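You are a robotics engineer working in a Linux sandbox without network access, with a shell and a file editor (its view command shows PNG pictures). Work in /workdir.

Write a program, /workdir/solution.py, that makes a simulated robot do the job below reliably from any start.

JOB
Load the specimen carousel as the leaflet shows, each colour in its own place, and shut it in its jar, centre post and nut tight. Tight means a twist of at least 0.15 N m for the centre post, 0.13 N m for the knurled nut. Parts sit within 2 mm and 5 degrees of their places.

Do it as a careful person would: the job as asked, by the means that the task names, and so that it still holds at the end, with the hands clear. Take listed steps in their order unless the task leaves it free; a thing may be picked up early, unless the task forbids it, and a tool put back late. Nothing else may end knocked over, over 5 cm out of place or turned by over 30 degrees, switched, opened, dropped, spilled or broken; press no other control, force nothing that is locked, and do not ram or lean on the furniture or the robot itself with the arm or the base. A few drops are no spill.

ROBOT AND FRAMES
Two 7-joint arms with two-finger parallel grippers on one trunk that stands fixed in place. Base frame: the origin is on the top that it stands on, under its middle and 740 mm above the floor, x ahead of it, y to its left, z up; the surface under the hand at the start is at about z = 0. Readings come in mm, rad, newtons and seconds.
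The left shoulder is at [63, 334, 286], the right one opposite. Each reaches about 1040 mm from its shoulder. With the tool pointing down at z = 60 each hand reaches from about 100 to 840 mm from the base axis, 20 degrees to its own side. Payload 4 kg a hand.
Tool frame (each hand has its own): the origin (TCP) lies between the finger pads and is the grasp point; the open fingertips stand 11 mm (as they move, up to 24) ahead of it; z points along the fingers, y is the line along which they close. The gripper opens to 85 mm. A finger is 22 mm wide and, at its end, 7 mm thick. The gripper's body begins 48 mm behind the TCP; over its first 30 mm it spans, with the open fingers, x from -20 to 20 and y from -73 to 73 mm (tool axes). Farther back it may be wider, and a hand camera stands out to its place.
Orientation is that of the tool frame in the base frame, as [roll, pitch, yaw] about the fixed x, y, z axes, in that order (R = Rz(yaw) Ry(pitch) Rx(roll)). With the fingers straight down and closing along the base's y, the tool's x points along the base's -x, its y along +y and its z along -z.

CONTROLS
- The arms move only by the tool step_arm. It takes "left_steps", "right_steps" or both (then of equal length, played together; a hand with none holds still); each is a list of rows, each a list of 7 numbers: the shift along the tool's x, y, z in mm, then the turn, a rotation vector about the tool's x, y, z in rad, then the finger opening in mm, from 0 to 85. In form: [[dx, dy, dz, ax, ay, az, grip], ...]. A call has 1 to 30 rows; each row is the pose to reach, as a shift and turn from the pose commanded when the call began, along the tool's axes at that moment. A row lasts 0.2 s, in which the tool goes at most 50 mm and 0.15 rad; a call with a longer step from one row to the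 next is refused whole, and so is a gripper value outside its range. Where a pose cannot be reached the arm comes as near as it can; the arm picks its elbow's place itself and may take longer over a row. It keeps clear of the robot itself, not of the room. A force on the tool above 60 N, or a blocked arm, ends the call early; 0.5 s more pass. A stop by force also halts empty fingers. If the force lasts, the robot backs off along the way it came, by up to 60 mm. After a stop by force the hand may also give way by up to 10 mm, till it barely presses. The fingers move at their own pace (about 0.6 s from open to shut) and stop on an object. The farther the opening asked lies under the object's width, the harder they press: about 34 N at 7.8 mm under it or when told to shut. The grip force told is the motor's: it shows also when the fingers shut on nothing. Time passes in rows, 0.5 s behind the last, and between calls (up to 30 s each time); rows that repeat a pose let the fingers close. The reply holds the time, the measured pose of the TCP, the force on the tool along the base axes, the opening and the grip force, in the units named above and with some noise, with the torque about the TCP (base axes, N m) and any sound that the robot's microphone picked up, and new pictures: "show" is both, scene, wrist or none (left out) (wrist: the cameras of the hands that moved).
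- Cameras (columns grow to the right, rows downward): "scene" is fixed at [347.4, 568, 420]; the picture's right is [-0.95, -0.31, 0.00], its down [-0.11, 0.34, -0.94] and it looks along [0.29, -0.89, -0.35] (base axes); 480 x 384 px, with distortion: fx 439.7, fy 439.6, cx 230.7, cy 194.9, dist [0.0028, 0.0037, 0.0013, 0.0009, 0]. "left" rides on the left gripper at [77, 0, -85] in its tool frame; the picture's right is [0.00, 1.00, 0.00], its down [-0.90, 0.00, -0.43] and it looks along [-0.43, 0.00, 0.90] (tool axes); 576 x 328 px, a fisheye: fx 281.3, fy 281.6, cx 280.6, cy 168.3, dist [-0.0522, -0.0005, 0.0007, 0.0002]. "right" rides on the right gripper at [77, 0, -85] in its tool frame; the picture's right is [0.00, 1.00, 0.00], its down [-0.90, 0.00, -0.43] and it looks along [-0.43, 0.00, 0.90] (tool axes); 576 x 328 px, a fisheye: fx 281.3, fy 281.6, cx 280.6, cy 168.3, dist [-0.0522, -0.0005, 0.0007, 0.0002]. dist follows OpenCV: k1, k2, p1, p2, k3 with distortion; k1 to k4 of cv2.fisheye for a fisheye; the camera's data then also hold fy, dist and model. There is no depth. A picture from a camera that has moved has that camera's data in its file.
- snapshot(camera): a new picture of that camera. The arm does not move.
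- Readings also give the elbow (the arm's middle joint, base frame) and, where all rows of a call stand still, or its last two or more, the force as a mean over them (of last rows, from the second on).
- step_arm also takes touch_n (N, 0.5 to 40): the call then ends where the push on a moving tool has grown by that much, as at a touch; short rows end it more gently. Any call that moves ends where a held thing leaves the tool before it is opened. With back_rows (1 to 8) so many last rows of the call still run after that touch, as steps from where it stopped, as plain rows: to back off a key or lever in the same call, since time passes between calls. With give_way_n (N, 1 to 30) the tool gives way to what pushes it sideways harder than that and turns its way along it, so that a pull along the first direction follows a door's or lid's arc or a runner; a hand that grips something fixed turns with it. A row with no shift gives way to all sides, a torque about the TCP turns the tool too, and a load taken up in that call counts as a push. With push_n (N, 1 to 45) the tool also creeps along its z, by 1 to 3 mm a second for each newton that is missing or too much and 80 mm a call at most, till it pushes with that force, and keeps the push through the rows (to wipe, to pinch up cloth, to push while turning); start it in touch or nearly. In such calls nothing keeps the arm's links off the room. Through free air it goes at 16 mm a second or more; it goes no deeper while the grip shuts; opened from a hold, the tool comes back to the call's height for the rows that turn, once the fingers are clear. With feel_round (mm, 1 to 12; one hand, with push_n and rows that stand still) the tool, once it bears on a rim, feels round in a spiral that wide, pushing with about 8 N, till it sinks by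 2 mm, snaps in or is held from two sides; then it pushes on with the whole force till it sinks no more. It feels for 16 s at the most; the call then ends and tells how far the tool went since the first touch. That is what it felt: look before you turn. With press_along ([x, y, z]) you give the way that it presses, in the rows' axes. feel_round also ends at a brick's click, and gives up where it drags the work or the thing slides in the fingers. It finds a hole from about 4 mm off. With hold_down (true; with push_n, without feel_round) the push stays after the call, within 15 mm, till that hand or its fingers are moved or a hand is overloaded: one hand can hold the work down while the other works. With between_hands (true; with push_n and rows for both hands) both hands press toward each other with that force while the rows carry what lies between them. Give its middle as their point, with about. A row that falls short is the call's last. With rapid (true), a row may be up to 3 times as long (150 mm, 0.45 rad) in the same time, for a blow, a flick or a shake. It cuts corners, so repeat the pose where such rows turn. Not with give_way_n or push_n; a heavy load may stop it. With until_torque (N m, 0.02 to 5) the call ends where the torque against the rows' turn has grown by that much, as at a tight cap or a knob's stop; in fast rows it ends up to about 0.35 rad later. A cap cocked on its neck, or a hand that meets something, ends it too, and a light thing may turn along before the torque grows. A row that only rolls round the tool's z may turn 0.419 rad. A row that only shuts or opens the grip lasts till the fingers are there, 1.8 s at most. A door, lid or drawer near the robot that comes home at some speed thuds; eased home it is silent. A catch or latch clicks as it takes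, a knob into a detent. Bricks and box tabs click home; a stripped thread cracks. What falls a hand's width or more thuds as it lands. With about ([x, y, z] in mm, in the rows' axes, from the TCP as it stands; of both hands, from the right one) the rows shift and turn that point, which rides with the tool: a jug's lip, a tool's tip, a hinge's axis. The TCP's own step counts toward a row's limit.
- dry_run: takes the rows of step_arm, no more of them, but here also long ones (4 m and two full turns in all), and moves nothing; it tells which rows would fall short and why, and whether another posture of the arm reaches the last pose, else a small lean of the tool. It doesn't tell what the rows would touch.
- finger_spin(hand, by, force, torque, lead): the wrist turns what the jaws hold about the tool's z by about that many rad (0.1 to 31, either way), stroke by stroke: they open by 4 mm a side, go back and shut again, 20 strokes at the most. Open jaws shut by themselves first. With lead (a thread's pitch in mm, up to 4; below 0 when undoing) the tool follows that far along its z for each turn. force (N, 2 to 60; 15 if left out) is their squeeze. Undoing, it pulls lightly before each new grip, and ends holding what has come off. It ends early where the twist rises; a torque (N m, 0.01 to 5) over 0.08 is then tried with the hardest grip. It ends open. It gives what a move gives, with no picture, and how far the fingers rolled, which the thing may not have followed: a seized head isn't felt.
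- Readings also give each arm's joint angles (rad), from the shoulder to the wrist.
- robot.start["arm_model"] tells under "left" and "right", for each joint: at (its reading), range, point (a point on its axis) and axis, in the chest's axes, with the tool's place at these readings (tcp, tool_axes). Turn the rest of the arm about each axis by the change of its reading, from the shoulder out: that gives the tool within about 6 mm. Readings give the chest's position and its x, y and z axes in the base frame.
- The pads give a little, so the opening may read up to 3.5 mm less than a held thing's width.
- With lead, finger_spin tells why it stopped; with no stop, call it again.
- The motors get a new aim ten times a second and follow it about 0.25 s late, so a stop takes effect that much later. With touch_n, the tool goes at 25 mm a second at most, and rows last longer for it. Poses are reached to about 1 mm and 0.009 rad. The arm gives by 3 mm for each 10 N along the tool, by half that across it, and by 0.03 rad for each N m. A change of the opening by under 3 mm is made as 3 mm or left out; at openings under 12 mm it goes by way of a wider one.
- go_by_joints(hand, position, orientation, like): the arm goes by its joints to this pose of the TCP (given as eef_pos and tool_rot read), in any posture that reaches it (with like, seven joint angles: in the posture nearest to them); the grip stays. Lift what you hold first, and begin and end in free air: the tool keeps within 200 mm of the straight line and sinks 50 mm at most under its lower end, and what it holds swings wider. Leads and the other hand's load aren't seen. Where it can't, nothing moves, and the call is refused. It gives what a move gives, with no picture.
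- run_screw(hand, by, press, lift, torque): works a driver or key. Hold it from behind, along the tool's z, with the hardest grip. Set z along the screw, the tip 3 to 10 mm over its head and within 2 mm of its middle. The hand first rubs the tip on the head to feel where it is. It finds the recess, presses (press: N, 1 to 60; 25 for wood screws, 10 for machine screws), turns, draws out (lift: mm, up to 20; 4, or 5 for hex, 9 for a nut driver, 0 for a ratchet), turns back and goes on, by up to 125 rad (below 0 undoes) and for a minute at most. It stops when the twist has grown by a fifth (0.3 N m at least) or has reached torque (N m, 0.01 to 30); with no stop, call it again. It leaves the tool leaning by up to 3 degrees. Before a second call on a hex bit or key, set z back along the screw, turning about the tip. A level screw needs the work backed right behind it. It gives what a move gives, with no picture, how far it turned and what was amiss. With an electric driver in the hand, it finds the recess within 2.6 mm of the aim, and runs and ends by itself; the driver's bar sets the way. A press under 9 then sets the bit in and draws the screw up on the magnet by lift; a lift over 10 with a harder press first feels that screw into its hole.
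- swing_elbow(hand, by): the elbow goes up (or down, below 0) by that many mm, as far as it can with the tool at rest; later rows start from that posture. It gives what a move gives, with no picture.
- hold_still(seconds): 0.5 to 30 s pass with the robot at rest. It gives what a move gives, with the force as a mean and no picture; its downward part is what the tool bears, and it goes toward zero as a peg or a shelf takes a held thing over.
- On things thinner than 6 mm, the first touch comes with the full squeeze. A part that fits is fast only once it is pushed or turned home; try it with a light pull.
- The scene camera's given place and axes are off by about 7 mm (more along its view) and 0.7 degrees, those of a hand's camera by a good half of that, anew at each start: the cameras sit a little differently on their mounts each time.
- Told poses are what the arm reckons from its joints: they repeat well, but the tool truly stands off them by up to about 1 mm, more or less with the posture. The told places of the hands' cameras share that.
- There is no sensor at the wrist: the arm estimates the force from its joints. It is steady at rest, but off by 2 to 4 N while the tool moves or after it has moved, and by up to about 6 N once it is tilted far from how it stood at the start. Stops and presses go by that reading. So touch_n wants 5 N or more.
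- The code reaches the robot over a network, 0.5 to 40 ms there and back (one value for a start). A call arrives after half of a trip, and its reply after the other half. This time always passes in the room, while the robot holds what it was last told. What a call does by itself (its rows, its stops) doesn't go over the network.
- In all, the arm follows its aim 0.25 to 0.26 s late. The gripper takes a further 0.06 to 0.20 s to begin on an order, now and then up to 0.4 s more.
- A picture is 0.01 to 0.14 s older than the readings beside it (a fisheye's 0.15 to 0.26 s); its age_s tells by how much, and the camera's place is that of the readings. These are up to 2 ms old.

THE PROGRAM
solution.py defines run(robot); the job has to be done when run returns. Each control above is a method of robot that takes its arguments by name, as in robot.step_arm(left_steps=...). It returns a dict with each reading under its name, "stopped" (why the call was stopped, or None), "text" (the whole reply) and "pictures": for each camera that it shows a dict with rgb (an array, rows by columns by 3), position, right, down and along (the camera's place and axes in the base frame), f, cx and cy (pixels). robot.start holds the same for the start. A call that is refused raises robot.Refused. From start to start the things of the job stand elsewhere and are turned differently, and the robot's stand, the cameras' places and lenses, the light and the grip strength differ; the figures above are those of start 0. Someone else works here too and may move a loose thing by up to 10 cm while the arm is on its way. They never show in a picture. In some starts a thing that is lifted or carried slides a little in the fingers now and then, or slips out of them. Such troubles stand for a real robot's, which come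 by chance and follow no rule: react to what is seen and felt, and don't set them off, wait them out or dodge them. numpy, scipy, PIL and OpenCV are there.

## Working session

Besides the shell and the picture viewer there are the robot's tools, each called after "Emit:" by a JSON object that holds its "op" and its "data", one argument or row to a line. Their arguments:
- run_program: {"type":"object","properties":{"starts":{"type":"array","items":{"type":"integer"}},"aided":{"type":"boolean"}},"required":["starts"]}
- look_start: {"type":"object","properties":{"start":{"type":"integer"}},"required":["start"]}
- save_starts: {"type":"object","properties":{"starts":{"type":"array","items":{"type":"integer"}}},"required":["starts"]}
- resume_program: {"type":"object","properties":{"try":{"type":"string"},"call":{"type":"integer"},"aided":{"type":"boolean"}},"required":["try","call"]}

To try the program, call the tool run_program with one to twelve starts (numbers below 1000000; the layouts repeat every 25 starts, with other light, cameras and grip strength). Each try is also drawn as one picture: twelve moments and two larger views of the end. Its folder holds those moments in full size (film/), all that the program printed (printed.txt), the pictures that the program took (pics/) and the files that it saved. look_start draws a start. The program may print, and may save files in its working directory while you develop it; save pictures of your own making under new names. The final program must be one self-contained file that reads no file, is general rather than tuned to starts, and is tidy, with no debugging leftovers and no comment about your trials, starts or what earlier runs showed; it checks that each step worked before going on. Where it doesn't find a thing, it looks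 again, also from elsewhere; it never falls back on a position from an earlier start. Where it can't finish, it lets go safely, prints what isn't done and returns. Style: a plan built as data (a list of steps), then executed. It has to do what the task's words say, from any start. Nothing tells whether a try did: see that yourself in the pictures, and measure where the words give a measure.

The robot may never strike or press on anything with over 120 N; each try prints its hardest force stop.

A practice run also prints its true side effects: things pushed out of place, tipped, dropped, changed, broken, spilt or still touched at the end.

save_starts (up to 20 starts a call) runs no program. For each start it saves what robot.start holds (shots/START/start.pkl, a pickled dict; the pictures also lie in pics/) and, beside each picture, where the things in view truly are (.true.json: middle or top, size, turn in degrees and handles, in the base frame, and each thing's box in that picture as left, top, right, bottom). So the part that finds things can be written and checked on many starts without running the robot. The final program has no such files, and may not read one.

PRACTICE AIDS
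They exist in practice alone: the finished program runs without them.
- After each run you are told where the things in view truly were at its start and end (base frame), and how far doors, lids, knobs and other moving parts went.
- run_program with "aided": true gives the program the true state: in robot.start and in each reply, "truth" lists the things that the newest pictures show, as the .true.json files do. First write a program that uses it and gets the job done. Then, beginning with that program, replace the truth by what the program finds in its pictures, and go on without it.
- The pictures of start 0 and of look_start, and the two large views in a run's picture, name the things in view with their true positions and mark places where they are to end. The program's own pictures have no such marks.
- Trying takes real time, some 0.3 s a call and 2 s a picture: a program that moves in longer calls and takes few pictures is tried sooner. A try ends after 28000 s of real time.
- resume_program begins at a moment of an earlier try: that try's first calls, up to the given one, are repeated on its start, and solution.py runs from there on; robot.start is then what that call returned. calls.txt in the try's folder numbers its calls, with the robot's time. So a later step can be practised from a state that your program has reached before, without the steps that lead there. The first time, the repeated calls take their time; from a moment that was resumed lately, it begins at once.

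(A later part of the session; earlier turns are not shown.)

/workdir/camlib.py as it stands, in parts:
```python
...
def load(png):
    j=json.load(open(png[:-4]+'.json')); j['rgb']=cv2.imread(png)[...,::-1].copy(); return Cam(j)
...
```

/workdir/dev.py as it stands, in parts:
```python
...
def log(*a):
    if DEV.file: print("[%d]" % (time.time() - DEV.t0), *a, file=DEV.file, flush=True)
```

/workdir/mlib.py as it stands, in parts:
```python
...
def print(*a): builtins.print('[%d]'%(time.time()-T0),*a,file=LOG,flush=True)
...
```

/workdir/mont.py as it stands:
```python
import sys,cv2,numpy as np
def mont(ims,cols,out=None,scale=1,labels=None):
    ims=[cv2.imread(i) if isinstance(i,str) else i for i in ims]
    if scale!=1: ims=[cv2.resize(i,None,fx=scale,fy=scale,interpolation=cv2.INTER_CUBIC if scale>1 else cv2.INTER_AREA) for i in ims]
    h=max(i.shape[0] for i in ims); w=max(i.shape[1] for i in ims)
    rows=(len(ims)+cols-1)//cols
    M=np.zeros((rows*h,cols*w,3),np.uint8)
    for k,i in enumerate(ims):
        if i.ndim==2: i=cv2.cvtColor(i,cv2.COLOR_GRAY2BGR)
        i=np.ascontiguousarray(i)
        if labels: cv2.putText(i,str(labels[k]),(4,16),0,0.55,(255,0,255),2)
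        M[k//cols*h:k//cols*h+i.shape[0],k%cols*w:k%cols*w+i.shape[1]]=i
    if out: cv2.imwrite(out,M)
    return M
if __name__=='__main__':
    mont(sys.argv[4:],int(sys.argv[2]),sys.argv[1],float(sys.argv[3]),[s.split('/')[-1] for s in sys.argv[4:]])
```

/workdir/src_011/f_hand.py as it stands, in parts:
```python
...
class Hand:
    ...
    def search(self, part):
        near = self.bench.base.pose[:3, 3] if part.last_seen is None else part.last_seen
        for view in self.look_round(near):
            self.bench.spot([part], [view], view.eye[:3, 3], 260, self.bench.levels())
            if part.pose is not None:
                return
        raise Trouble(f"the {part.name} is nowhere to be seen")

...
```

```bash
cd /workdir; cat src/h_job.py src/i_plan.py; cat dev.py choose.py all.py
```

```text
# ---------------------------------------------------------------- the steps of the job

PARKING = (250, 380, 330)
ELBOW_UP = (0.4, 0.0, 0.0, 1.8, 0.0, 0.9, -0.4)
SURVEY = np.array([(440, -170, 450), (520, -40, 300), (660, -360, 380), (880, -400, 320)])

# how far above its seat, or above the start of its thread, a part may first touch
ENTRY = {"plate": 35, "post": 7, "mount": 7, "collar": 9, "stub": 8, "lid": 30, "nut": 5}


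@dataclass(frozen=True)
class Thread:
    pitch: float
    length: float       # from where it catches down to the seat
    tight: float        # the twist that the job asks for, in N m


class Job:
    def __init__(self, robot, parts):
        self.robot, self.bench = robot, Bench(parts)
        self.hand = Hand(robot, self.bench)
        self.arm = self.hand.arm

    @property
    def plate_is_on(self):
        return self.bench.of_kind("plate")[0].seated

    # -------- getting ready

    def park_idle_hand(self):
        idle = Arm(self.robot, "left")
        if not idle.move(np.r_[PARKING, idle.stance[3:]]):
            raise Trouble("the left hand didn't get out of the way")

    def survey(self):
        """Find the base, calibrate the camera on it, and find every part."""
        hand, bench, middle = self.hand, self.bench, SURVEY.mean(0)
        self.arm.move(raised(self.arm.stance, 400 - self.arm.stance[2]))
        self.arm.go_by_joints(hand.lookout(SURVEY[0]), ELBOW_UP)
        views = [hand.go(between(self.arm.stance, hand.lookout(spot), 40), OPEN) for spot in SURVEY]
        centre, clarity = find_seal(views, middle, 350)
        log("seal", centre, clarity)  # dev
        if clarity < 0.3:
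            centre = self.search_base(middle)
        hand.camera.grey = bench_colour(views, centre)
        close = [hand.travel(np.r_[centre[:2], 100, heading, 0], grip=OPEN) for heading in (-1.4, 0, 1.4)]
        views = [View(hand.camera, view.rgb, view.tool, view.opening) for view in views]
        centre, share = calibrate(views + close, centre)
        log("calibrated", centre, share, hand.camera.mount[:3, 3], hand.camera.grey)  # dev
        if share < 0.5:
            raise Trouble("the base's red ring doesn't show clearly")
        bench.put_base(pose_of(centre, turn(key_pin_bearing(close, centre)[0] * UP)))
        bench.spot_all(views, middle)
        bench.note_ground()
        for part in bench.parts:
            if part.pose is None:
                hand.search(part)
        bench.put_rack()

    # -------- keeping track of the carousel

    def search_base(self, near):
        for place, height in zip([near[:2], *lookouts(near)], chain([280], repeat(450))):
            view = self.hand.travel(self.hand.lookout(np.r_[place, height]), grip=OPEN)
            centre, clarity = find_seal([view], view.eye[:3, 3], 250)
            if clarity > 0.3:
                return centre
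        raise Trouble("the base is nowhere to be seen")

    def measure_carousel(self, view):
        """Measure where the base stands, with the plate if that is on it; tell whether it is there."""
        hand, bench = self.hand, self.bench
        occluders = [(part.shape, part.pose) for part in bench.parts if part.seated and part.kind != "lid"]
        if hand.held and hand.held.kind != "lid":
            occluders.append((hand.held.shape, view.tool @ hand.hold))
        on_plate = [(shape, pose) for shape, pose in occluders if shape is not SHAPES["plate"]]

        def tracer(pose, reach):
            rim = plate_traces([view], pose, reach, on_plate, PLATE_SEAT) if self.plate_is_on else []
            return seal_traces([view], pose, reach, occluders) + rim

        expected = pose_of(bench.base.pose[:3, 3] * (1, 1, 0), bench.base.pose[:3, :3])
        pose, share = settle(tracer, expected, (3, 3, 0.5, 0, 0, 0.008 * self.plate_is_on), (6, 3, 1.5))
        log("carousel", pose[:3, 3], "%.1f" % np.degrees(yaw_of(pose)), "shift", (pose - bench.base.pose)[:3, 3], "share %.2f" % share)  # dev
        if share > 0.5:
            bench.put_base(pose)
        return share > 0.5

    def find_carousel_again(self):
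        hand, bench = self.hand, self.bench
        if hand.held and hand.held.kind in ("plate", "lid"):
            hand.set_aside()
        centre = self.search_base(bench.base.pose[:3, 3])
        bench.put_base(pose_of(centre, bench.base.pose[:3, :3]))
        views = hand.look_at(centre, 260)
        centre = settle(lambda pose, reach: seal_traces(views, pose, reach), bench.base.pose, (3, 3, 0, 0, 0, 0), (4, 2))[0][:3, 3]
        bearing = key_hole_bearing(views, centre + PLATE_SEAT * UP) if self.plate_is_on else key_pin_bearing(views, centre)
        bench.put_base(pose_of(centre, turn(bearing[0] * UP)))
        bench.note_ground()
        if not self.measure_carousel(views[-1]):
            raise Trouble("the carousel can't be made out")

    # -------- loading it

    def aim(self, part, heading):
        """Hold the part over its seat and look; return the stance at which it would sit there, or None if it can't."""
        hand, bench = self.hand, self.bench
        hover = raised(hand.placing(bench.place_of(part), heading), ENTRY[part.kind] + (20 if part.kind in ("post", "nut") else 16))
        if part.kind == "plate":
            hover = displaced(hover, polar(-20, hover[3]))      # so that the red ring shows beside it
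        view = hand.travel(*slack_taken_up(hover))
        if not (hand.check_hold(view) and is_ready(part.shape, hand.hold)):
            return hand.set_aside()
        if not self.measure_carousel(view):
            return self.find_carousel_again()
        place = bench.place_of(part)
        hole = hole_near(view, place[:3, 3]) if part.kind == "stub" else None
        log("hole", None if hole is None else hole - place[:3, 3])  # dev
        return hand.placing(place if hole is None else pose_of(hole), heading)

    def bring(self, part):
        """Get the part over its seat, held straight; return the stance at which it would sit there."""
        hand = self.hand
        for _ in range(8):
            if hand.held is None:
                hand.take(part)
            heading = hand.best_heading(self.bench.place_of(part)) if is_ready(part.shape, hand.hold) else None
            goal = hand.set_aside() if heading is None else self.aim(part, heading)
            if goal is not None:
                return goal
        raise Trouble(f"the {part.name} couldn't be brought over its place")

    def sits(self, part):
        return part.pose is not None and is_upright(part.pose) and distance(part.pose, self.bench.place_of(part)) < 2.5

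    def fit(self, part):
        """Put the part into its seat on the carousel, and see that it stays there."""
        hand, bench = self.hand, self.bench
        if part.pose is None:
            hand.search(part)
        if hand.held or not self.sits(part):
            if not hand.insert(self.bring(part), ENTRY[part.kind], 4.5):
                raise Trouble(f"the {part.name} didn't go in")
            part.pose = bench.place_of(part)
            view = hand.let_go()
            part.pose, share = fit_resting([view], part.shape, part.pose, 4)
            log("left", part.name, (part.pose - bench.place_of(part))[:3, 3], "share %.2f" % share)  # dev
            if share < 0.35 or not self.sits(part):
                part.lose()
                self.find_carousel_again()
                raise Trouble(f"the {part.name} doesn't show in its place")
        part.seated, part.pose = True, bench.place_of(part)

    def tighten(self, thread):
        """Spin what is between the fingers till it resists; tell whether it ran down its thread and is tight."""
        needed, rolled, force = 2 * np.pi * thread.length / thread.pitch, 0, 15
        for _ in range(6):
            rolled += self.arm.spin(18, force, 1.6 * thread.tight, thread.pitch)
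            stop = self.arm.stopped or ""
            if "torque asked" in stop or number_after("at about", stop) > 1.15 * thread.tight:
                return rolled > 0.6 * needed
            if rolled > needed + 20:
                break
            force = 60 if stop else force
        return False

    def screw_on(self, part, thread):
        """Set the part on its thread and turn it till it is tight."""
        hand = self.hand
        if not hand.insert(raised(self.bring(part), thread.length), ENTRY[part.kind], 2.5):
            raise Trouble(f"the {part.name} didn't go onto its thread")
        if not self.tighten(thread):
            self.unscrew(thread)
            raise Trouble(f"the {part.name} didn't run down its thread")
        DEV.twist_test(self)  # dev
        part.seated, part.pose = True, self.bench.place_of(part)
        hand.let_go()

    def unscrew(self, thread):
        for _ in range(4):
            self.arm.spin(-20, 30, 1.0, thread.pitch)
            if self.arm.width < self.hand.held_width + 2:
                return self.arm.jaws(SHUT)
        raise DeadEnd(f"the {self.hand.held.name} is stuck on its thread")

    # -------- after a mishap, and at the end

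    def recover(self, afresh):
        """Get clear after a step went wrong; to begin afresh, put the part down and measure the carousel anew."""
        self.arm.move(self.arm.within_reach(raised(self.arm.stance, 30)), stride=15)
        self.hand.check_grip()
        if afresh and self.hand.held:
            self.hand.set_aside()
            self.find_carousel_again()

    def withdraw(self):
        hand = self.hand
        if hand.held and self.arm.width > hand.held_width + 2:
            hand.let_go()
        elif hand.held:
            hand.set_aside()
        hand.go(between(self.arm.stance, raised(self.arm.stance, 120), 40))
        self.arm.jaws(OPEN)


# ---------------------------------------------------------------- the plan

# The leaflet's places, in degrees from the key pin, anticlockwise as seen from above, in its order.
MOUNTS = {"black": 60, "red": 300, "green": 180}
STUBS = {"yellow": 36, "black": 72, "orange": 108, "blue": 144, "white": 180,
         "red": 216, "teal": 252, "pink": 288, "green": 324, "purple": 0}
ATTEMPTS = 8


@dataclass
class Step:
    title: str
    action: callable
    arguments: tuple = ()


def seat_at(height, radius=0, degrees=0):
    return pose_of(polar(radius, np.radians(degrees), height))


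def make_plan():
    def fitting(name, kind, paint, seat):
        return Step(f"put the {name} in its place", Job.fit, (Part(name, kind, paint, seat),))

    def screwing(name, kind, paint, seat, thread):
        return Step(f"screw the {name} tight", Job.screw_on, (Part(name, kind, paint, seat), thread))

    return [
        Step("move the left hand aside", Job.park_idle_hand),
        Step("find the parts", Job.survey),
        fitting("plate", "plate", "white", seat_at(PLATE_SEAT)),
        screwing("centre post", "post", "brass", seat_at(44), Thread(pitch=1.25, length=4.8, tight=0.15)),
        *(fitting(f"{paint} mount", "mount", paint, seat_at(24, 34, degrees)) for paint, degrees in MOUNTS.items()),
        *(fitting(f"{paint} mount's collar", "collar", "copper", seat_at(34, 34, degrees)) for paint, degrees in MOUNTS.items()),
        *(fitting(f"{paint} stub", "stub", paint, seat_at(PLATE_TOP, 66, degrees)) for paint, degrees in STUBS.items()),
        fitting("lid", "lid", "white", seat_at(16)),
        screwing("knurled nut", "nut", "black", seat_at(82), Thread(pitch=1.0, length=7.1, tight=0.13)),
    ]


def carry_out(job, step):
    """Try the step till it works; tell whether it did."""
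    for attempt in range(ATTEMPTS):
        log("=== STEP", step.title)  # dev
        try:
            if attempt:
                job.recover(afresh=attempt % 3 == 0)
            step.action(job, *step.arguments)
            return True
        except (Trouble, DeadEnd, job.robot.Refused) as trouble:
            print(f"{step.title}: {trouble}")
            log("TROUBLE", trouble)  # dev
            if isinstance(trouble, DeadEnd):
                break
    return False


def run(robot):
    robot = DEV.begin(robot)  # dev
    plan = make_plan()
    job = Job(robot, [step.arguments[0] for step in plan if step.arguments])
    plan = DEV.choose(job, plan)  # dev
    while plan and carry_out(job, plan[0]):
        plan.pop(0)
    carry_out(job, Step("take the hand away", Job.withdraw))
    print("Not done: " + "; ".join(step.title for step in plan) if plan else "The carousel is loaded and shut in its jar.")
    DEV.end()  # dev


# ---- development harness
import pickle, time
np.set_printoptions(precision=2, suppress=True, linewidth=220)
class Dev:
    def __init__(s): s.n = 0; s.texts = []; s.meta = {}; s.job = None; s.file = None; s.t0 = time.time()
    def begin(s, robot):
        s.robot = robot; s.start = robot.start; s.Refused = robot.Refused; s.file = open("log.txt", "w")
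        s.layout = int(np.linalg.norm(np.array(LAYOUTS) - robot.start["right_eef_pos"], axis=1).argmin())
        return s
    def __getattr__(s, name):
        def call(**kw):
            s.n += 1
            r = getattr(s.robot, name)(**kw)
            rest = " ".join(l for l in r["text"].split("\n") if not l.startswith(("left_", "right_", "time", "chest", "right joints", "left joints")))
            s.texts.append(rest)
            if "right_eef_pos" in r:
                o = {k: v for k, v in kw.items() if not k.endswith("steps") and k not in ("hand", "like", "position", "orientation", "press_along")}
                log("  #%d %s[%d] %s t=%.1f p=%s rot=%s F=%s Tz=%.2f w=%.1f/%.0f q=%s %s" % (s.n, name[:4], len(kw.get("right_steps", ())), o, r["time"], r["right_eef_pos"], np.round(r["right_tool_rot"], 3).tolist(), r["right_contact_force"], r["right_ft_torque"][2], r["right_width"], r["right_grasp_force"], np.round(r["right_joint angles"], 1), rest[:260]))
                if s.job:
                    j = s.job; h = j.hand
                    s.meta[s.n] = dict(pos=r["right_eef_pos"], rot=r["right_tool_rot"], width=r["right_width"], mount=h.camera.mount, grey=h.camera.grey, held=h.held and h.held.name, hold=None if h.hold is None else h.hold.copy(), base=j.bench.base.pose, rack=j.bench.rack.pose, ground=j.bench.ground and j.bench.ground.points[j.bench.ground.vertices], grip=h.arm.grip,
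                                       parts={p.name: (p.kind, p.paint, None if p.pose is None else p.pose.copy(), p.seat if p.seated else None) for p in j.bench.parts})
                    if s.n % 5 == 0: s.end()
            return r
        return call
    def end(s): pickle.dump(s.meta, open("meta.pkl", "wb"))
    def twist_test(s, job):
        arm = job.arm; w = arm.width
        def tz(n=6): return np.mean([s.robot.hold_still(seconds=0.5)["right_ft_torque"][2] for _ in range(n)])
        if VARIANT != "twist": return
        st = arm.stance
        if arm.roll < -2.3: arm.move(st + [0, 0, 0, 1.0, 0]); st = arm.stance
        t0 = tz(); arm.jaws(0); t1 = tz(); out = []
        for a in (0.03, 0.1, 0.3):
            arm.move(st - [0, 0, 0, a, 0]); out.append((a, round(float(st[3] - arm.stance_of(arm.pose)[3]), 3), round(tz(), 3)))
        arm.jaws(w); log("twist open %.3f shut %.3f" % (t0, t1), out, "open %.3f" % tz())
    def choose(s, job, plan):
        s.job = job
        return choose(s, job, plan)
DEV = Dev()
def log(*a):
    if DEV.file: print("[%d]" % (time.time() - DEV.t0), *a, file=DEV.file, flush=True)
VARIANT = 0
def arm_drops(s, job, names, seed):
    rng = np.random.default_rng(seed); real = s.robot; names = set(names)
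    class Dropper:
        def __getattr__(self, name): return getattr(real, name)
        def step_arm(self, **kw):
            h = job.hand; rows = kw.get("right_steps")
            if rows and h.held and h.held.name in names and len(rows) > 6 and "touch_n" not in kw:
                names.discard(h.held.name); k = int(rng.integers(1, min(8, len(rows) - 3) if rng.random() < .6 else len(rows) - 3))
                if h.held.kind in ("plate", "lid"): k = 1
                for r in rows[k:k + 2]: r[6] = h.held_width + 7
                log("DROP", h.held.name, "row", k, "of", len(rows), moved(h.arm.aim, rows[k][:3]))
            return real.step_arm(**kw)
    s.robot = Dropper()
def choose(s, job, plan):
    if np.linalg.norm(np.array(LAYOUTS[s.layout]) - s.start["right_eef_pos"]) > 1: return plan
    of = lambda *kinds: [st for st in plan if not st.arguments or st.arguments[0].kind in kinds]
    rng = np.random.default_rng(s.layout + SEED); name = lambda kind, n: list(rng.choice([p.name for p in job.bench.of_kind(kind)], n, replace=False))
    mode = MODES.get(s.layout)
    if mode == "stubs": arm_drops(s, job, name("stub", 5), s.layout + SEED); return of("plate", "stub")
    if mode == "parts": arm_drops(s, job, name("post", 1) + name("mount", 2) + name("collar", 2), s.layout + SEED); return of("plate", "post", "mount", "collar")
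    if mode == "rings": arm_drops(s, job, name("mount", 3) + name("collar", 3), s.layout + SEED); return of("plate", "mount", "collar")
    if mode == "top": arm_drops(s, job, ["plate", "lid", "knurled nut"], s.layout + SEED); return of("plate", "post", "lid", "nut")
    return plan
SEED = 0
MODES = {17: "stubs", 18: "stubs", 19: "stubs", 20: "stubs", 21: "parts", 22: "rings", 23: "top", 24: "rings"}
VARIANT = 0
def choose(s, job, plan): return plan
```

```bash
cd /workdir; cat kin.py; cat q2.py; python3 q2.py 013_start413 150 166 | cut -c1-230
```

```text
import re,sys,numpy as np
from scipy.spatial.transform import Rotation as R
S=np.array([62.5,-334.7,285.7])
def rows(d):
    for l in open(f'runs/{d}/log.txt'):
        m=re.search(r'#(\d+) (\S+) (\{.*?\}) t=(\S+) p=(\[.*?\]) rot=(\[.*?\]) F=(\[.*?\]) Tz=(\S+) w=(\S+) q=\[(.*?)\]',l)
        if not m: continue
        p=np.array(eval(m[5])); M=R.from_euler('xyz',eval(m[6])).as_matrix(); q=np.array(m[10].split(),float)
        W=p-310*M[:,2]-S; sp=np.linalg.norm(W); u=W/sp; E=420.8*np.array([np.sin(q[1])*np.cos(q[0]),np.sin(q[1])*np.sin(q[0]),np.cos(q[1])])
        up=np.array([0,0,1.])-u[2]*u; up/=np.linalg.norm(up); left=np.cross(up,u); psi=np.arctan2(E@left,E@up)
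        phi=np.arccos(np.clip((sp**2+314.4**2-420.8**2)/(2*sp*314.4),-1,1)); bend=np.arccos(M[:,2]@u)-phi
        h=np.arctan2(M[0,1],-M[1,1]); t=np.arctan2(M[2,0],-M[2,2]); sw=(h-np.arctan2(p[1]-S[1],p[0]-S[0])+np.pi)%(2*np.pi)-np.pi
        rad=np.linalg.norm(E-(E@u)*u)
        yield int(m[1]),p,sw,t,q,psi,bend,rad*up[2]*(1-np.cos(psi))
if __name__=='__main__':
    for d in sys.argv[1:]:
        A=[r for r in rows(d)][2:]; f=next((r[0] for r in A if r[4][5]<0),9999); B=[r for r in A if r[0]<f]
        print(d,'until',f,'psi %.2f..%.2f'%(min(r[5] for r in B),max(r[5] for r in B)),'sag %.0f'%max(r[7] for r in B),'bend min',sorted((round(float(r[6]),2),r[0]) for r in B)[:3],'at flip %s'%[(round(float(r[6]),2),r[1].round().tolist()) for r in A if r[0]==f])
import sys,re
d=sys.argv[1]; a,b=int(sys.argv[2]),int(sys.argv[3]); n=0; skip=sys.argv[4] if len(sys.argv)>4 else 'spot |seems'
import numpy as np
from scipy.spatial.transform import Rotation as R
for l in open(f'runs/{d}/log.txt'):
    l=re.sub(r'^\[\d+\] +','',l.rstrip()); m=re.match(r'#(\d+) (\S+) (\{.*?\}) t=(\S+) p=(\[.*?\]) rot=(\[.*?\]) F=(\[.*?\]) Tz=(\S+) w=(\S+) q=(\[.*?\]) ?(.*)',l)
    if m:
        n=int(m[1])
        if a<=n<=b:
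            M=R.from_euler('xyz',eval(m[6])).as_matrix(); p=np.round(eval(m[5])).astype(int).tolist()
            print(f"#{n} {m[2]}{'*' if 'show' in m[3] else ''}{'T' if 'touch' in m[3] else ''} {p} h{np.arctan2(M[0,1],-M[1,1]):.2f} t{np.arctan2(M[2,0],-M[2,2]):.2f} w{m[9]} q{re.sub(r' +',' ',m[10])} {m[11][:70]}")
    elif a<=n<=b and not re.search(skip,l): print('  ',re.sub(r'array|np.float64| +(?= )','',l)[:150])
#150 step[1] [460, -48, 38] h0.63 t-0.00 w17.9/38 q[ 0.6 0.8 -0.1 1.7 0.1 0.7 -0.1] 
#151 step[25]* [634, -399, 79] h-0.29 t-0.01 w17.9/38 q[-0.1 0.9 0.1 1.3 -0.1 1. -0.1] 
   hold pink stub [ 0.19 0. 26. ] shift [-0.36 0. -0. ] 0.83 free [-0.89 0.04 0.85] [0. 0.79 0. ] 0.81
   carousel [ 570.1 -379.91 -0.11] 55.0 shift [-0.15 -0.46 0.06] share 0.99
   hole [-0.63 0.02 0. ]
#152 step[12]T [633, -399, 56] h-0.29 t-0.01 w17.9/38 q[-0.1 0.9 0.1 1.3 -0.1 0.9 -0.1] stopped in row 12 (right hand): the force on the tool changed by as mu
   lower pink stub [ 0.27 -0.02 -0.09] comp [-0.24 0.05]
#153 step[1] [633, -399, 56] h-0.29 t-0.01 w26.4/0 q[-0.1 0.9 0.1 1.3 -0.1 0.9 -0.1] 
#154 step[4]* [632, -399, 101] h-0.29 t-0.01 w26.4/0 q[-0.1 0.8 0.1 1.3 -0.1 1. -0.1] 
   left pink stub [-0.23 0. 0. ] share 0.84
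   === STEP put the green stub in its place
   grasp green stub [497.93 -13.67 37.96 0.64 0. ] width 18.0 opening 30.0
#155 step[14]* [498, -13, 83] h0.64 t0.00 w30.4/0 q[ 0.6 0.8 -0.1 1.5 0.1 0.9 -0.1] 
   measure green stub shift [-3.12 -1.9 0. ] share 0.92 paint 1.00
#156 step[10]T [495, -16, 38] h0.63 t0.00 w30.4/0 q[ 0.6 0.8 -0.1 1.5 0.1 0.8 -0.1] 
#157 step[1] [495, -16, 38] h0.63 t0.00 w17.9/38 q[ 0.6 0.8 -0.1 1.5 0.1 0.8 -0.1] 
#158 step[24]* [632, -359, 79] h0.31 t-0.00 w17.9/38 q[-0.1 0.8 -0.1 1.3 0.1 1. 0.3] 
   hold green stub [ 0.06 0. 25.9 ] shift [ 0.06 -0.21 -0. ] 0.54 free [ 0.63 -0.34 -0.48] [-0. 4.17 -0. ] 0.78
   aside green stub [ 704.26 -349.88 26.54 -0.02 0.73] rest 0.82
#159 step[11]* [704, -350, 48] h-0.02 t0.73 w17.9/37 q[-0.1 0.8 -0.1 1.9 -0.1 -0.3 0.2] 
#160 step[10]T [706, -350, 25] h-0.02 t0.74 w17.9/37 q[-0.1 0.9 -0.1 1.9 -0.1 -0.4 0.2] 
   lower green stub [ 1.54 -0.22 -1.24] comp [0.12 0.02]
#161 step[1] [706, -350, 25] h-0.02 t0.74 w26.4/0 q[-0.1 0.9 -0.1 1.9 -0.1 -0.4 0.2] 
#162 step[4]* [705, -350, 66] h-0.02 t0.73 w26.4/0 q[-0.1 0.8 -0.1 1.9 -0.1 -0.3 0.2] 
#163 step[7]* [689, -415, 144] h0.00 t0.45 w15.2/0 q[-0.2 0.7 -0.1 1.6 -0.1 0.5 0.2] 
#164 step[7]* [689, -290, 144] h0.00 t0.45 w15.2/0 q[ 0.1 0.6 0.1 1.6 -0. 0.4 -0. ] 
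#165 step[7]* [689, -393, 68] h0.00 t0.45 w15.2/0 q[-0.2 0.8 -0.1 1.7 -0.1 0.3 0.2] 
#166 step[6]* [689, -307, 69] h0.00 t0.45 w15.2/0 q[ 0.1 0.8 0.1 1.7 -0.1 0.3 0. ] 
   close [('0.72', ([ 722., -347., -0.]), '0.67'), ('0.71', ([ 722., -347., -0.]), '0.67'), ('0.67', ([ 722., -347., -0.]), '0.67'), ('0.66', ([ 722., -3
   grasp green stub [ 709.08 -341.25 26.69 -0.43 0.84] width 18.0 opening 30.0
```

```bash
cd /workdir; cat mock.py; cat tlib.py
```

```text
import sys,pickle,json,importlib.util,os,time,cv2,numpy as np
os.makedirs('/tmp/mock',exist_ok=True)
spec=importlib.util.spec_from_file_location('solution','/workdir/solution.py'); S=importlib.util.module_from_spec(spec); sys.modules['solution']=S; spec.loader.exec_module(S)
from scipy.spatial.transform import Rotation as Rot
COL=dict(yellow=(220,190,40),orange=(215,110,35),red=(200,50,45),pink=(215,140,160),purple=(130,60,160),blue=(55,70,170),teal=(50,175,170),green=(60,150,62),white=(215,212,210),black=(40,40,40),brass=(170,135,50),copper=(200,120,65))
def truth(s):
    T={}
    for c in ['scene','left','right']:
        for t in json.load(open(f'/workdir/shots/{s%25}/pics/000_{c}.true.json'))['things']: T[tuple(t['centre'])]=t
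    return list(T.values())
class Thing:
    def __init__(s,kind,paint,pose): s.kind,s.paint,s.pose=kind,paint,pose; s.shape=S.SHAPES[kind]
class Mock:
    class Refused(Exception): pass
    def __init__(s,seed,events=()):
        s.rng=np.random.default_rng(seed); s.start=pickle.load(open(f'/workdir/shots/{seed%25}/start.pkl','rb')); s.events=dict(events); s.n=0; s.t=0; s.lifts=0
        s.tool={k:S.pose_of(s.start[k+'_eef_pos'],Rot.from_euler('xyz',s.start[k+'_tool_rot']).as_matrix()) for k in('left','right')}; s.w=85; s.held=None; s.turns=0
        s.cam=S.Camera(s.start['pictures']['right'],s.tool['right']); s.cam.mount=s.cam.mount@S.shifted(np.eye(4),s.rng.normal(size=6)*[2,2,2,.004,.004,.004])
        v,u=np.mgrid[:328,:576]; d=(np.dstack([u,v])-s.cam.middle)/s.cam.focal; r=np.linalg.norm(d,axis=2); th=r.copy()
        for _ in range(6): th=r/np.polyval(s.cam.bend,th**2)
        s.rays=np.dstack([d/r[...,None]*np.sin(th)[...,None],np.cos(th)]).astype(np.float32)
        T=truth(seed); g=lambda n:[t for t in T if t['name']==n]; at=lambda t,z=0,y=0:S.pose_of([*t[:2],z],S.turn(y*S.UP))
        s.things=[Thing('base','black',at(g('jar base')[0]['centre'],0,.8)),Thing('plate','white',at(g('carousel plate')[0]['centre'],0,1.4))]
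        s.things+=[Thing('mount',p,at(t['centre'])) for p,t in zip(S.MOUNTS,g('small mount'))]+[Thing('collar','copper',at(t['centre'])) for t in g('grounding collar')]
        rc=np.mean([t['centre'] for t in g('pin stub')],0); rack=at(rc,0,s.rng.uniform(-.4,.4)+np.pi/2*(seed%2)*0+ (lambda P:np.arctan2(*np.linalg.svd(P-P.mean(0))[2][0,::-1]))(np.array([t['centre'][:2] for t in g('pin stub')])))
        s.holes=np.array([(x,y,12) for x in(-96,-48,0,48,96) for y in(-24,24)],float)
        s.things+=[Thing('stub',p,S.pose_of(c)) for p,c in zip(S.STUBS,S.moved(rack,s.rng.permutation(s.holes)))]+[Thing('rack','black',rack)]
        for kind,p,c in(('lid','white',(750,-570)),('post','brass',(730,-280)),('nut','black',(650,-200))):
            for k in range(999):
                q=np.array(c)+s.rng.normal(size=2)*k/3
                if all(np.linalg.norm(q-o.pose[:2,3])>o.shape.radius+S.SHAPES[kind].radius+20 for o in s.things): break
            s.things.append(Thing(kind,p,at(q)))
    def find(s,kind,paint=None): return next(t for t in s.things if t.kind==kind and paint in(None,t.paint))
    def render(s):
        eye=s.tool['right']@s.cam.mount; D=s.rays@eye[:3,:3].T.astype(np.float32); o=eye[:3,3]
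        depth=np.where(D[...,2]<-1e-3,-o[2]/np.minimum(D[...,2],-1e-3),1e5); im=np.full((328,576,3),140,np.float32); inv=np.linalg.inv(eye)
        for t in sorted(s.things,key=lambda t:t.kind=='lid'):
            px=s.cam.pixels(S.moved(inv@t.pose,S.part_points(t.shape) if t.kind!='rack' else np.array([(x,y,z) for x in np.linspace(-120,120,9) for y in(-45,0,45) for z in(0,12)]))); lo=np.maximum(px.min(0).astype(int)-3,0); hi=px.max(0).astype(int)+4
            if (hi<=0).any(): continue
            sl=np.s_[lo[1]:hi[1],lo[0]:hi[0]]; d=D[sl]@t.pose[:3,:3]; e=S.moved(np.linalg.inv(t.pose),o)
            if not d.size: continue
            for k,(R,z0,z1) in enumerate(t.shape.drums):
                a=(d[...,:2]**2).sum(2)+1e-12; b=d[...,:2]@e[:2]; disc=b*b-a*(e[:2]@e[:2]-R*R); q=np.sqrt(np.maximum(disc,0)); ta,tb=(z0-e[2])/d[...,2],(z1-e[2])/d[...,2]
                tin=np.maximum((-b-q)/a,np.minimum(ta,tb)); hit=(disc>0)&(tin<np.minimum((-b+q)/a,np.maximum(ta,tb)))&(tin>0)&(tin<depth[sl]+.01)
                if t.kind=='rack':
                    t1,t2=(np.array([-120,-45,0])-e)/d,(np.array([120,45,12])-e)/d; tin=np.minimum(t1,t2).max(2); hit=(tin<np.maximum(t1,t2).min(2))&(tin>0)&(tin<depth[sl]+.01)
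                P=e+tin[...,None]*d; top=P[...,2]>z1-.01; r=np.hypot(P[...,0],P[...,1]); c=np.tile(np.float32(COL[t.paint]),d.shape[:2]+(1,))
                if t.kind=='rack': c[:]=90
                if (t.kind,k) in(('stub',0),('stub',2),('post',1),('base',2)): c[:]=185
                if t.kind=='base': c[top&(abs(np.linalg.norm((P+d/d[...,2:])[...,:2],axis=2)-87.5)<1.3)]=(200,70,40)
                if t.kind=='mount': c[top&(r<4.6)]=200
                if t.kind=='collar': c[top&(r<10.4)]=80; c[(P[...,2]<z0+.01)&(r<13)]=80
                if t.kind=='nut': c[(P[...,2]<z0+.01)&(r<3)]=120
                if t.kind in('plate','lid') and k: c[top&(r<t.shape.marks[0][0])]=30
                if t.kind=='plate':
                    kk=np.hypot(P[...,0]-42,P[...,1]); c[top&(kk<6.8)]=(200,50,40); c[top&(kk<4.8)]=215; c[top&(kk<3.5)]=30
                    for h in S.polar(66,np.radians(np.arange(0,360,36))): c[top&(np.linalg.norm(P[...,:2]-h[:2],axis=2)<2)]=30
                c[~top&(P[...,2]>z0+.01)]*=.65
                if (t.kind,k)==('lid',0): c=im[sl]*np.where(top[...,None],(.8,.9,.88),(.62,.75,.73))
                im[sl][hit]=c[hit]; depth[sl][hit]=tin[hit]
            if t.kind=='base' and s.find('plate').pose[2,3]<5:
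                for z in range(20,32): cv2.circle(im,tuple(int(v*16) for v in s.cam.pixels(S.moved(inv@t.pose,[42,0,z]))),int(16*3*281/np.linalg.norm(e-[42,0,25])),(190,40,40),-1,8,4)
        im[s.cam.clear_of_fingers(s.w)==0]=20
        im=np.clip(cv2.GaussianBlur(im,(0,0),.8)+s.rng.normal(size=im.shape)*2,0,255).astype(np.uint8); cv2.imwrite('%03d.jpg'%s.n,im[...,::-1]); return im
    def level(s,t):
        c=S.moved(t.pose,t.shape.middle*S.UP); r=np.hypot(*(c-s.find('base').pose[:3,3])[:2]); pl=s.find('plate'); rk=s.find('rack')
        if rk.shape.radial(S.moved(np.linalg.inv(rk.pose),c))<2: return 12
        return 0 if r>95 else 30 if pl.pose[2,3]>5 and pl is not t and r<80 else 15
    def floor(s,t):
        "height of t's origin when it rests where it is"
        b=s.find('base').pose; rel=S.moved(np.linalg.inv(b),t.pose[:3,3])
        if t.pose[2,2]<.98: return s.level(t)-min(S.moved(S.pose_of([0,0,0],t.pose[:3,:3]),S.part_points(t.shape))[:,2])
        for st in S.make_plan():
            if st.arguments and st.arguments[0].kind==t.kind and np.linalg.norm(st.arguments[0].seat[:2,3]-rel[:2])<3:
                return st.arguments[0].seat[2,3]+(max(0,st.arguments[1].length-s.turns*st.arguments[1].pitch) if t.kind in('post','nut') else 0)
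        inhole=np.linalg.norm(S.moved(s.find('rack').pose,s.holes)[:,:2]-t.pose[:2,3],axis=1).min()<2
        return s.level(t)+(8 if t.kind=='stub' and not inhole else 0)
    def settle(s,t):
        lean=np.degrees(np.arccos(np.clip(t.pose[2,2],-1,1))); c=S.moved(t.pose,t.shape.middle*S.UP)
        rest=0 if lean<11 and (t.kind!='stub' or s.floor(t) in(12,30)) else min(t.shape.rests,key=lambda r:abs(r-lean))
        print('MOCK release',t.kind,t.paint,'lean %.0f -> %d'%(lean,rest),'fall %.1f'%(t.pose[2,3]-s.floor(t)),c.round()) if rest or lean>3 else 0
        if rest: t.pose=S.resting(t.shape,np.r_[c[:2],s.level(t)],np.radians(rest),S.heading_of(t.pose))
        else: t.pose=S.pose_of(t.pose[:3,3],S.turn(S.yaw_of(t.pose)*S.UP)); t.pose[2,3]=s.floor(t)
    def reply(s,stopped=None,show=None,text=''):
        s.n+=1; r=dict(s.start); r.update(stopped=stopped,text=text+(stopped or ''),time=s.t,pictures={})
        for k,p in s.tool.items():
            r[k+'_eef_pos']=list(p[:3,3].round(1).tolist()); r[k+'_tool_rot']=list(Rot.from_matrix(p[:3,:3]).as_euler('xyz'))
        p=s.tool['right']; r['right_width']=s.w; r['right_joint angles']=[0]*6+[S.wrapped(np.arctan2(p[0,1],-p[1,1])-np.arctan2(p[1,3]+334,p[0,3]-62))]
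        if show: r['pictures']={'right':dict(rgb=s.render())}
        if s.n in s.events: s.events[s.n](s)
        return r
    def jaw(s,g):
        T=s.tool['right']
        if s.held and g>s.w: s.settle(s.held); s.held=None
        if not s.held and g<s.w:
            for t in s.things[::-1]:
                if not t.shape.width or np.linalg.norm((t.pose-T)[:3,3])>120: continue
                P=S.moved(np.linalg.inv(T)@t.pose,np.concatenate([S.circle(r,h,.5)[0] for r,a,b in t.shape.drums for h in np.linspace(a,b,12)])); P=P[(abs(P[:,0])<11)&(P[:,2]<24.3)&(P[:,2]>-14)]
                if len(P) and abs(P[:,1]).max()<s.w/2+.5 and g<np.ptp(P[:,1]):
                    t.pose[:3,3]-=T[:3,1]*(P[:,1].max()+P[:,1].min())/2; s.held=t; s.hold=np.linalg.inv(T)@t.pose; s.w=np.ptp(P[:,1])-.4; s.lifts+=1; s.since=0; s.turns*=t.pose[2,3]>30; break
        if not s.held: s.w=g
    def step_arm(s,left_steps=None,right_steps=None,show=None,touch_n=None,**kw):
        side,rows=('left',left_steps) if left_steps else('right',right_steps); T0=s.tool[side]; assert 1<=len(rows)<=30; prev=np.zeros(7); s.t+=.5
        for r in np.array(rows):
            da=(Rot.from_rotvec(r[3:6])*Rot.from_rotvec(prev[3:6]).inv()).as_rotvec(); roll=np.linalg.norm(da[:2])<1e-3 and np.linalg.norm((r-prev)[:3])<1e-3
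            if np.linalg.norm((r-prev)[:3])>50 or np.linalg.norm(da)>(.419 if roll else .15): raise s.Refused('step too long %s'%(r-prev))
            prev=r; s.t+=.2; before=s.tool[side]; s.tool[side]=T0@S.pose_of(r[:3],S.turn(r[3:6]))
            if side=='left': continue
            if s.held:
                s.held.pose=s.tool[side]@s.hold; under=s.floor(s.held)-s.held.pose[2,3]; s.since+=1
                if s.held.kind in('post','nut') and under>-1.5 and roll:
                    s.turns+=da[2]/6.283
                    if s.turns>4.1 and 'until_torque' in kw: return s.reply('torque grown',show)
                if under>.5 and touch_n:
                    s.tool[side][2,3]+=under; s.held.pose[2,3]+=under; return s.reply("the commanded pose now lies on the row's line",show)
                f=s.events.get(('lift',s.lifts))
                f=f or s.events.get(('kind',s.held.kind,s.held.paint)) 
                if f and s.since==6:
                    s.events.pop(('kind',s.held.kind,s.held.paint),0)
                    t=s.held; f(s,t)
                    if not s.held: s.w=0; return s.reply('the held thing left the tool',show)
            s.jaw(r[6]); pts=S.moved(s.tool[side],S.hand_points(round(s.w)))
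            if s.held: pts2=S.moved(s.held.pose,S.part_points(s.held.shape))
            for t in s.things:
                if t is not s.held and np.linalg.norm((t.pose-s.tool[side])[:3,3])<220:
                    if S.gap_to(t.shape,t.pose,pts)<-.5: print('MOCK hand hits',t.kind,t.paint,'call',s.n+1)
                    if s.held and np.linalg.norm((before-s.tool[side])[:2,3])>6 and S.gap_to(t.shape,t.pose,pts2)<-.5 and s.held.kind!='lid': print('MOCK',s.held.kind,'hits',t.kind,'call',s.n+1)
        return s.reply(None,show)
    def hold_still(s,seconds): return s.reply()
    def go_by_joints(s,hand,position,orientation,like): s.tool[hand]=S.pose_of(position,Rot.from_euler('xyz',orientation).as_matrix()); return s.reply()
    def finger_spin(s,hand,by,force,torque,lead):
        s.jaw(0); t=s.held; z=t.pose[2,3]; s.turns+=by/6.283; s.jaw(s.w+8); s.tool[hand][2,3]+=t.pose[2,3]-z; s.t+=4*by
        return s.reply('it turns too hard, or the strokes slip, at about 0.20 N m' if s.turns>(3.9 if t.kind=='post' else 7.1) else None,text='fingers rolled: %.1f strokes: 3 '%by)
    def report(s):
        b=np.linalg.inv(s.find('base').pose); print('calls',s.n,'time %.0f'%s.t)
        for st in S.make_plan():
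            if st.arguments:
                p=st.arguments[0]; seat=p.seat; e=min(np.linalg.norm((b@t.pose-seat)[:3,3]) for t in s.things if (t.kind,t.paint)==(p.kind,p.paint)); print('%s %.1f'%(p.name,e),end='; ')
        print()
def drop(lean,where=None,heading=None):
    def f(s,t):
        spot=np.r_[(where(s) if where else t.pose[:3,3]+s.rng.normal(size=3)*30)[:2],0]; t.pose=S.pose_of(spot); spot[2]=s.level(t)
        t.pose=S.resting(t.shape,spot,np.radians(lean),s.rng.uniform(0,7) if heading is None else heading(s)); s.held=None; print('MOCK drop',t.kind,t.paint,lean,spot.round())
    return f
def shove(kind,paint,shift,angle=0):
    def f(s):
        t=s.find(kind,paint); M=S.pose_of(t.pose[:3,3]+np.r_[shift,0],S.turn(angle*S.UP))@S.pose_of(-t.pose[:3,3])
        for o in s.things:
            if o is t or (o is not s.held and o.pose[2,3]>5 and t.shape.radial(S.moved(np.linalg.inv(t.pose),o.pose[:3,3]))<t.shape.drums[0][0] and kind in('rack','base') and o.kind!=kind): o._new=M@o.pose
        for o in s.things: o.pose=o.__dict__.pop('_new',o.pose)
        print('MOCK shove',kind,shift)
    return f
rk=lambda x,y:(lambda s:S.moved(s.find('rack').pose,[x,y,0])); bs=lambda x,y:(lambda s:s.find('base').pose[:3,3]+(x,y,0))
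SCEN={'none':({},None),
 'stubs':({('kind','stub','yellow'):drop(180,bs(-20,170)),('kind','stub','black'):drop(97,bs(20,130)),('kind','stub','orange'):drop(47,bs(-60,150)),('kind','stub','blue'):drop(97,bs(0,-66)),('kind','stub','white'):drop(180,bs(0,106))},('plate','stub')),
 'edge':({('kind','stub','yellow'):drop(97,rk(0,55),lambda s:S.yaw_of(s.find('rack').pose)),('kind','stub','black'):drop(97,rk(30,-56),lambda s:S.yaw_of(s.find('rack').pose)+.8),('kind','stub','orange'):drop(180,rk(24,0)),('kind','stub','blue'):drop(47,rk(-72,0))},('plate','stub')),
 'parts':({('kind','post','brass'):drop(90,bs(150,90)),('kind','mount','black'):drop(90,bs(170,40)),('kind','mount','red'):drop(180,bs(200,120)),('kind','collar','copper'):drop(180,bs(140,30))},('plate','post','mount','collar')),
 'top':({('kind','nut','black'):drop(180,bs(140,80)),('kind','lid','white'):drop(0,bs(210,-180)),('kind','plate','white'):drop(0,bs(-170,150))},('plate','post','lid','nut')),
 'moves':({17:shove('base',None,(70,50),.4),42:shove('rack',None,(40,60),.3)},('plate','stub')),
}
if __name__=='__main__':
    name=sys.argv[2] if len(sys.argv)>2 else 'none'; D='/tmp/mock/'+name; os.makedirs(D,exist_ok=True); os.chdir(D); ev,kinds=SCEN[name]
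    if kinds: S.choose=lambda s,job,plan:[st for st in plan if not st.arguments or st.arguments[0].kind in kinds]
    m=Mock(int(sys.argv[1]),ev); t0=time.time(); S.run(m); m.report(); print('real %.0f'%(time.time()-t0))
import glob,json,pickle,sys,time,cv2,numpy as np
np.set_printoptions(precision=2,suppress=True,linewidth=200)
for f in sorted(glob.glob('/workdir/src/[a-y]_*.py')): exec(compile(open(f).read(),f,'exec'))
from mont import mont
def log(*a): print(*a)
NOM=pose_of([77,0,-85],np.array([[0,1,0],[-0.9026,0,-0.4305],[-0.4305,0,0.9026]]).T)
def pic(png):
    j=json.load(open(png[:-4]+'.json')); j['rgb']=cv2.imread(png)[...,::-1].copy(); return j
def toolof(j):
    return pose_of(j['position'],Rotation.from_matrix(np.column_stack([j[n] for n in('right','down','along')])).as_matrix())@np.linalg.inv(NOM)
def loadrun(d,openings):
    J=[pic(f) for f in sorted(glob.glob(d+'/pics/*_right.png'))[1:]]
    cam=Camera(J[0],toolof(J[0])); return cam,[View(cam,j['rgb'],toolof(j),w) for j,w in zip(J,openings)]
def truth(s):
    T={}
    for c in ['scene','left','right']:
        for t in json.load(open(f'/workdir/shots/{s%25}/pics/000_{c}.true.json'))['things']: T[tuple(t['centre'])]=t
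    return list(T.values())
def draw(view,items,scale=3,box=None,mask=False,gain=1):
    im=np.clip(view.image[...,::-1]*140*gain,0,255).astype(np.uint8)
    if mask: im[cv2.morphologyEx(view.clear,cv2.MORPH_GRADIENT,np.ones((2,2)))>0]=(0,255,0)
    P=[view.project(moved(p,outline_from(view,s,p)[0])) for s,p in items]
    if box is None: x0=y0=0
    else:
        c=P[0].mean(0) if box[0] is None else box[:2]; h=box[2]; x0,y0=int(c[0]-h),int(c[1]-h)
        im=cv2.warpAffine(im,np.float32([[1,0,-x0],[0,1,-y0]]),(2*h,2*h))
    im=cv2.resize(im,None,fx=scale,fy=scale,interpolation=cv2.INTER_CUBIC)
    for p in P:
        for u,v in p: cv2.circle(im,(int((u-x0+.5)*scale),int((v-y0+.5)*scale)),1 if scale>4 else 0,(255,0,255) if scale<5 else (255,255,0),-1)
    return im
def dataset(s):
    cam,V=loadrun(f'runs/009_start{s}',[85]*3+[44]*3+[85]*6+[30])
    b,sc=find_seal(V[:2],(560,-350),200); cam.grey=bench_colour(V[:2],b)
    for v in V: v.__dict__.pop('image',None)
    m0=cam.mount; b,ok=calibrate(V[:2]+V[6:9],b)
    for v in V: v.__dict__.pop('clear',None)
    return cam,V,b,sc,ok,np.linalg.inv(m0)@cam.mount
class Run:
    def __init__(s,d):
        s.d=d if '/' in d else '/workdir/runs/'+d; s.meta=pickle.load(open(s.d+'/meta.pkl','rb')); s.j0=pic(s.d+'/pics/000_right.png')
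        import re; s.pics=[int(n) for n in re.findall(r"#(\d+) [^\n]*'show'",open(s.d+'/log.txt').read())]
        F=sorted(glob.glob(s.d+'/pics/*_right.png'),key=lambda f:int(f.split('/')[-1].split('_')[0]))[1:]; s.file=dict(zip(s.pics,F)); s.pics=[n for n in s.pics if n in s.meta]
    def view(s,n):
        m=s.meta[n]; last=s.meta[max(s.meta)]; cam=Camera(s.j0,toolof(s.j0)); cam.mount,cam.grey=last['mount'],last['grey']
        return View(cam,cv2.imread(s.file[n])[...,::-1].copy(),pose_of(m['pos'],Rotation.from_euler('xyz',m['rot']).as_matrix()),m['width'])
    def held(s,n):
        m=s.meta[n]; return (SHAPES[m['parts'][m['held']][0]],s.view(n).tool@m['hold']) if m['held'] else None
    def show(s,n,scale=1,box=None,over=True):
        h=s.held(n); im=draw(s.view(n),[h] if h and over else [],scale,box); cv2.putText(im,s.d[-3:]+' #%d'%n,(4,14),0,.5,(255,0,255),1); return im
def sheet(ims,cols,out='v/m1.png'):
    ims=ims+[0*ims[0]]*(-len(ims)%cols); cv2.imwrite('/workdir/'+out,np.vstack([np.hstack(ims[i:i+cols]) for i in range(0,len(ims),cols)]))
```

```bash
cd /workdir; cat > lf.py <<'E'
import pickle,re,sys,glob,numpy as np
from scipy.spatial import ConvexHull
n=np.array([np.cos(np.radians(-130)),np.sin(np.radians(-130))])
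for d in sorted(glob.glob('runs/013_start*')):
    M=pickle.load(open(d+'/meta.pkl','rb')); G=next(m['ground'] for k,m in sorted(M.items()) if m['held']); H=ConvexHull(G); E=H.equations
    out=[]
    for l in open(d+'/log.txt'):
        m=re.search(r'seems (.*?) (\d\.\d\d) \[(.*?)\]',l)
        if m and float(m[2])>.4:
            p=np.array(m[3].split(),float)[:2]; f=lambda c:(E[E[:,:2]@n>c]@np.r_[p,1]).max()
            if p@n-(G@n).max()>-20: out.append((m[1][:9],m[2],tuple(int(v) for v in p),int(p@n-(G@n).max()),int(f(.9)),int(f(.75))))
    print(d[-6:],'support %.0f'%(G@n).max(),sorted(set(out),key=lambda o:o[3])[:6])
E
python3 lf.py; ls shots | wc -l; ls shots/3 shots/3/pics
```

```text
tart17 support 39 []
tart18 support 5 [('black stu', '0.50', (459, -510), 90, 92, 92), ('black stu', '0.50', (352, -422), 92, 98, 98), ('black stu', '0.42', (349, -435), 103, 109, 109), ('black stu', '0.52', (439, -541), 126, 128, 128), ('black stu', '0.53', (433, -538), 127, 129, 129), ('black stu', '0.45', (335, -460), 131, 137, 137)]
tart19 support 23 [('pink stub', '0.50', (584, -596), 58, 59, 59), ('green stu', '0.44', (584, -597), 59, 61, 61)]
tart20 support 27 [('black stu', '0.49', (462, -507), 64, 77, 77), ('black stu', '0.43', (462, -508), 65, 78, 78), ('black stu', '0.47', (483, -537), 73, 84, 84), ('black stu', '0.41', (480, -551), 86, 96, 96), ('black stu', '0.44', (417, -557), 131, 144, 144)]
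tart21 support 26 [('black mou', '0.43', (418, -442), 43, 59, 59), ('black mou', '0.45', (418, -443), 44, 60, 60), ('black mou', '0.46', (410, -450), 55, 71, 71), ('black mou', '0.45', (409, -449), 55, 71, 71), ('black mou', '0.41', (506, -531), 55, 62, 62), ('black mou', '0.50', (393, -442), 59, 78, 78)]
tart22 support 18 [('red mount', '0.53', (491, -504), 52, 57, 57), ('red mount', '0.53', (367, -403), 54, 70, 70), ('red mount', '0.57', (371, -411), 58, 73, 73), ('red mount', '0.51', (370, -411), 59, 74, 74), ('red mount', '0.58', (369, -412), 60, 75, 75), ('red mount', '0.66', (458, -490), 63, 68, 68)]
tart23 support 49 [('plate', '0.41', (560, -777), 185, 187, 187)]
tart24 support 23 []
art413 support 36 []
art414 support 43 []
art415 support 18 []
art416 support 37 []
25
shots/3:
pics
start.pkl

shots/3/pics:
000_left.json
000_left.png
000_left.true.json
000_right.json
000_right.png
000_right.true.json
000_scene.json
000_scene.png
000_scene.true.json
```

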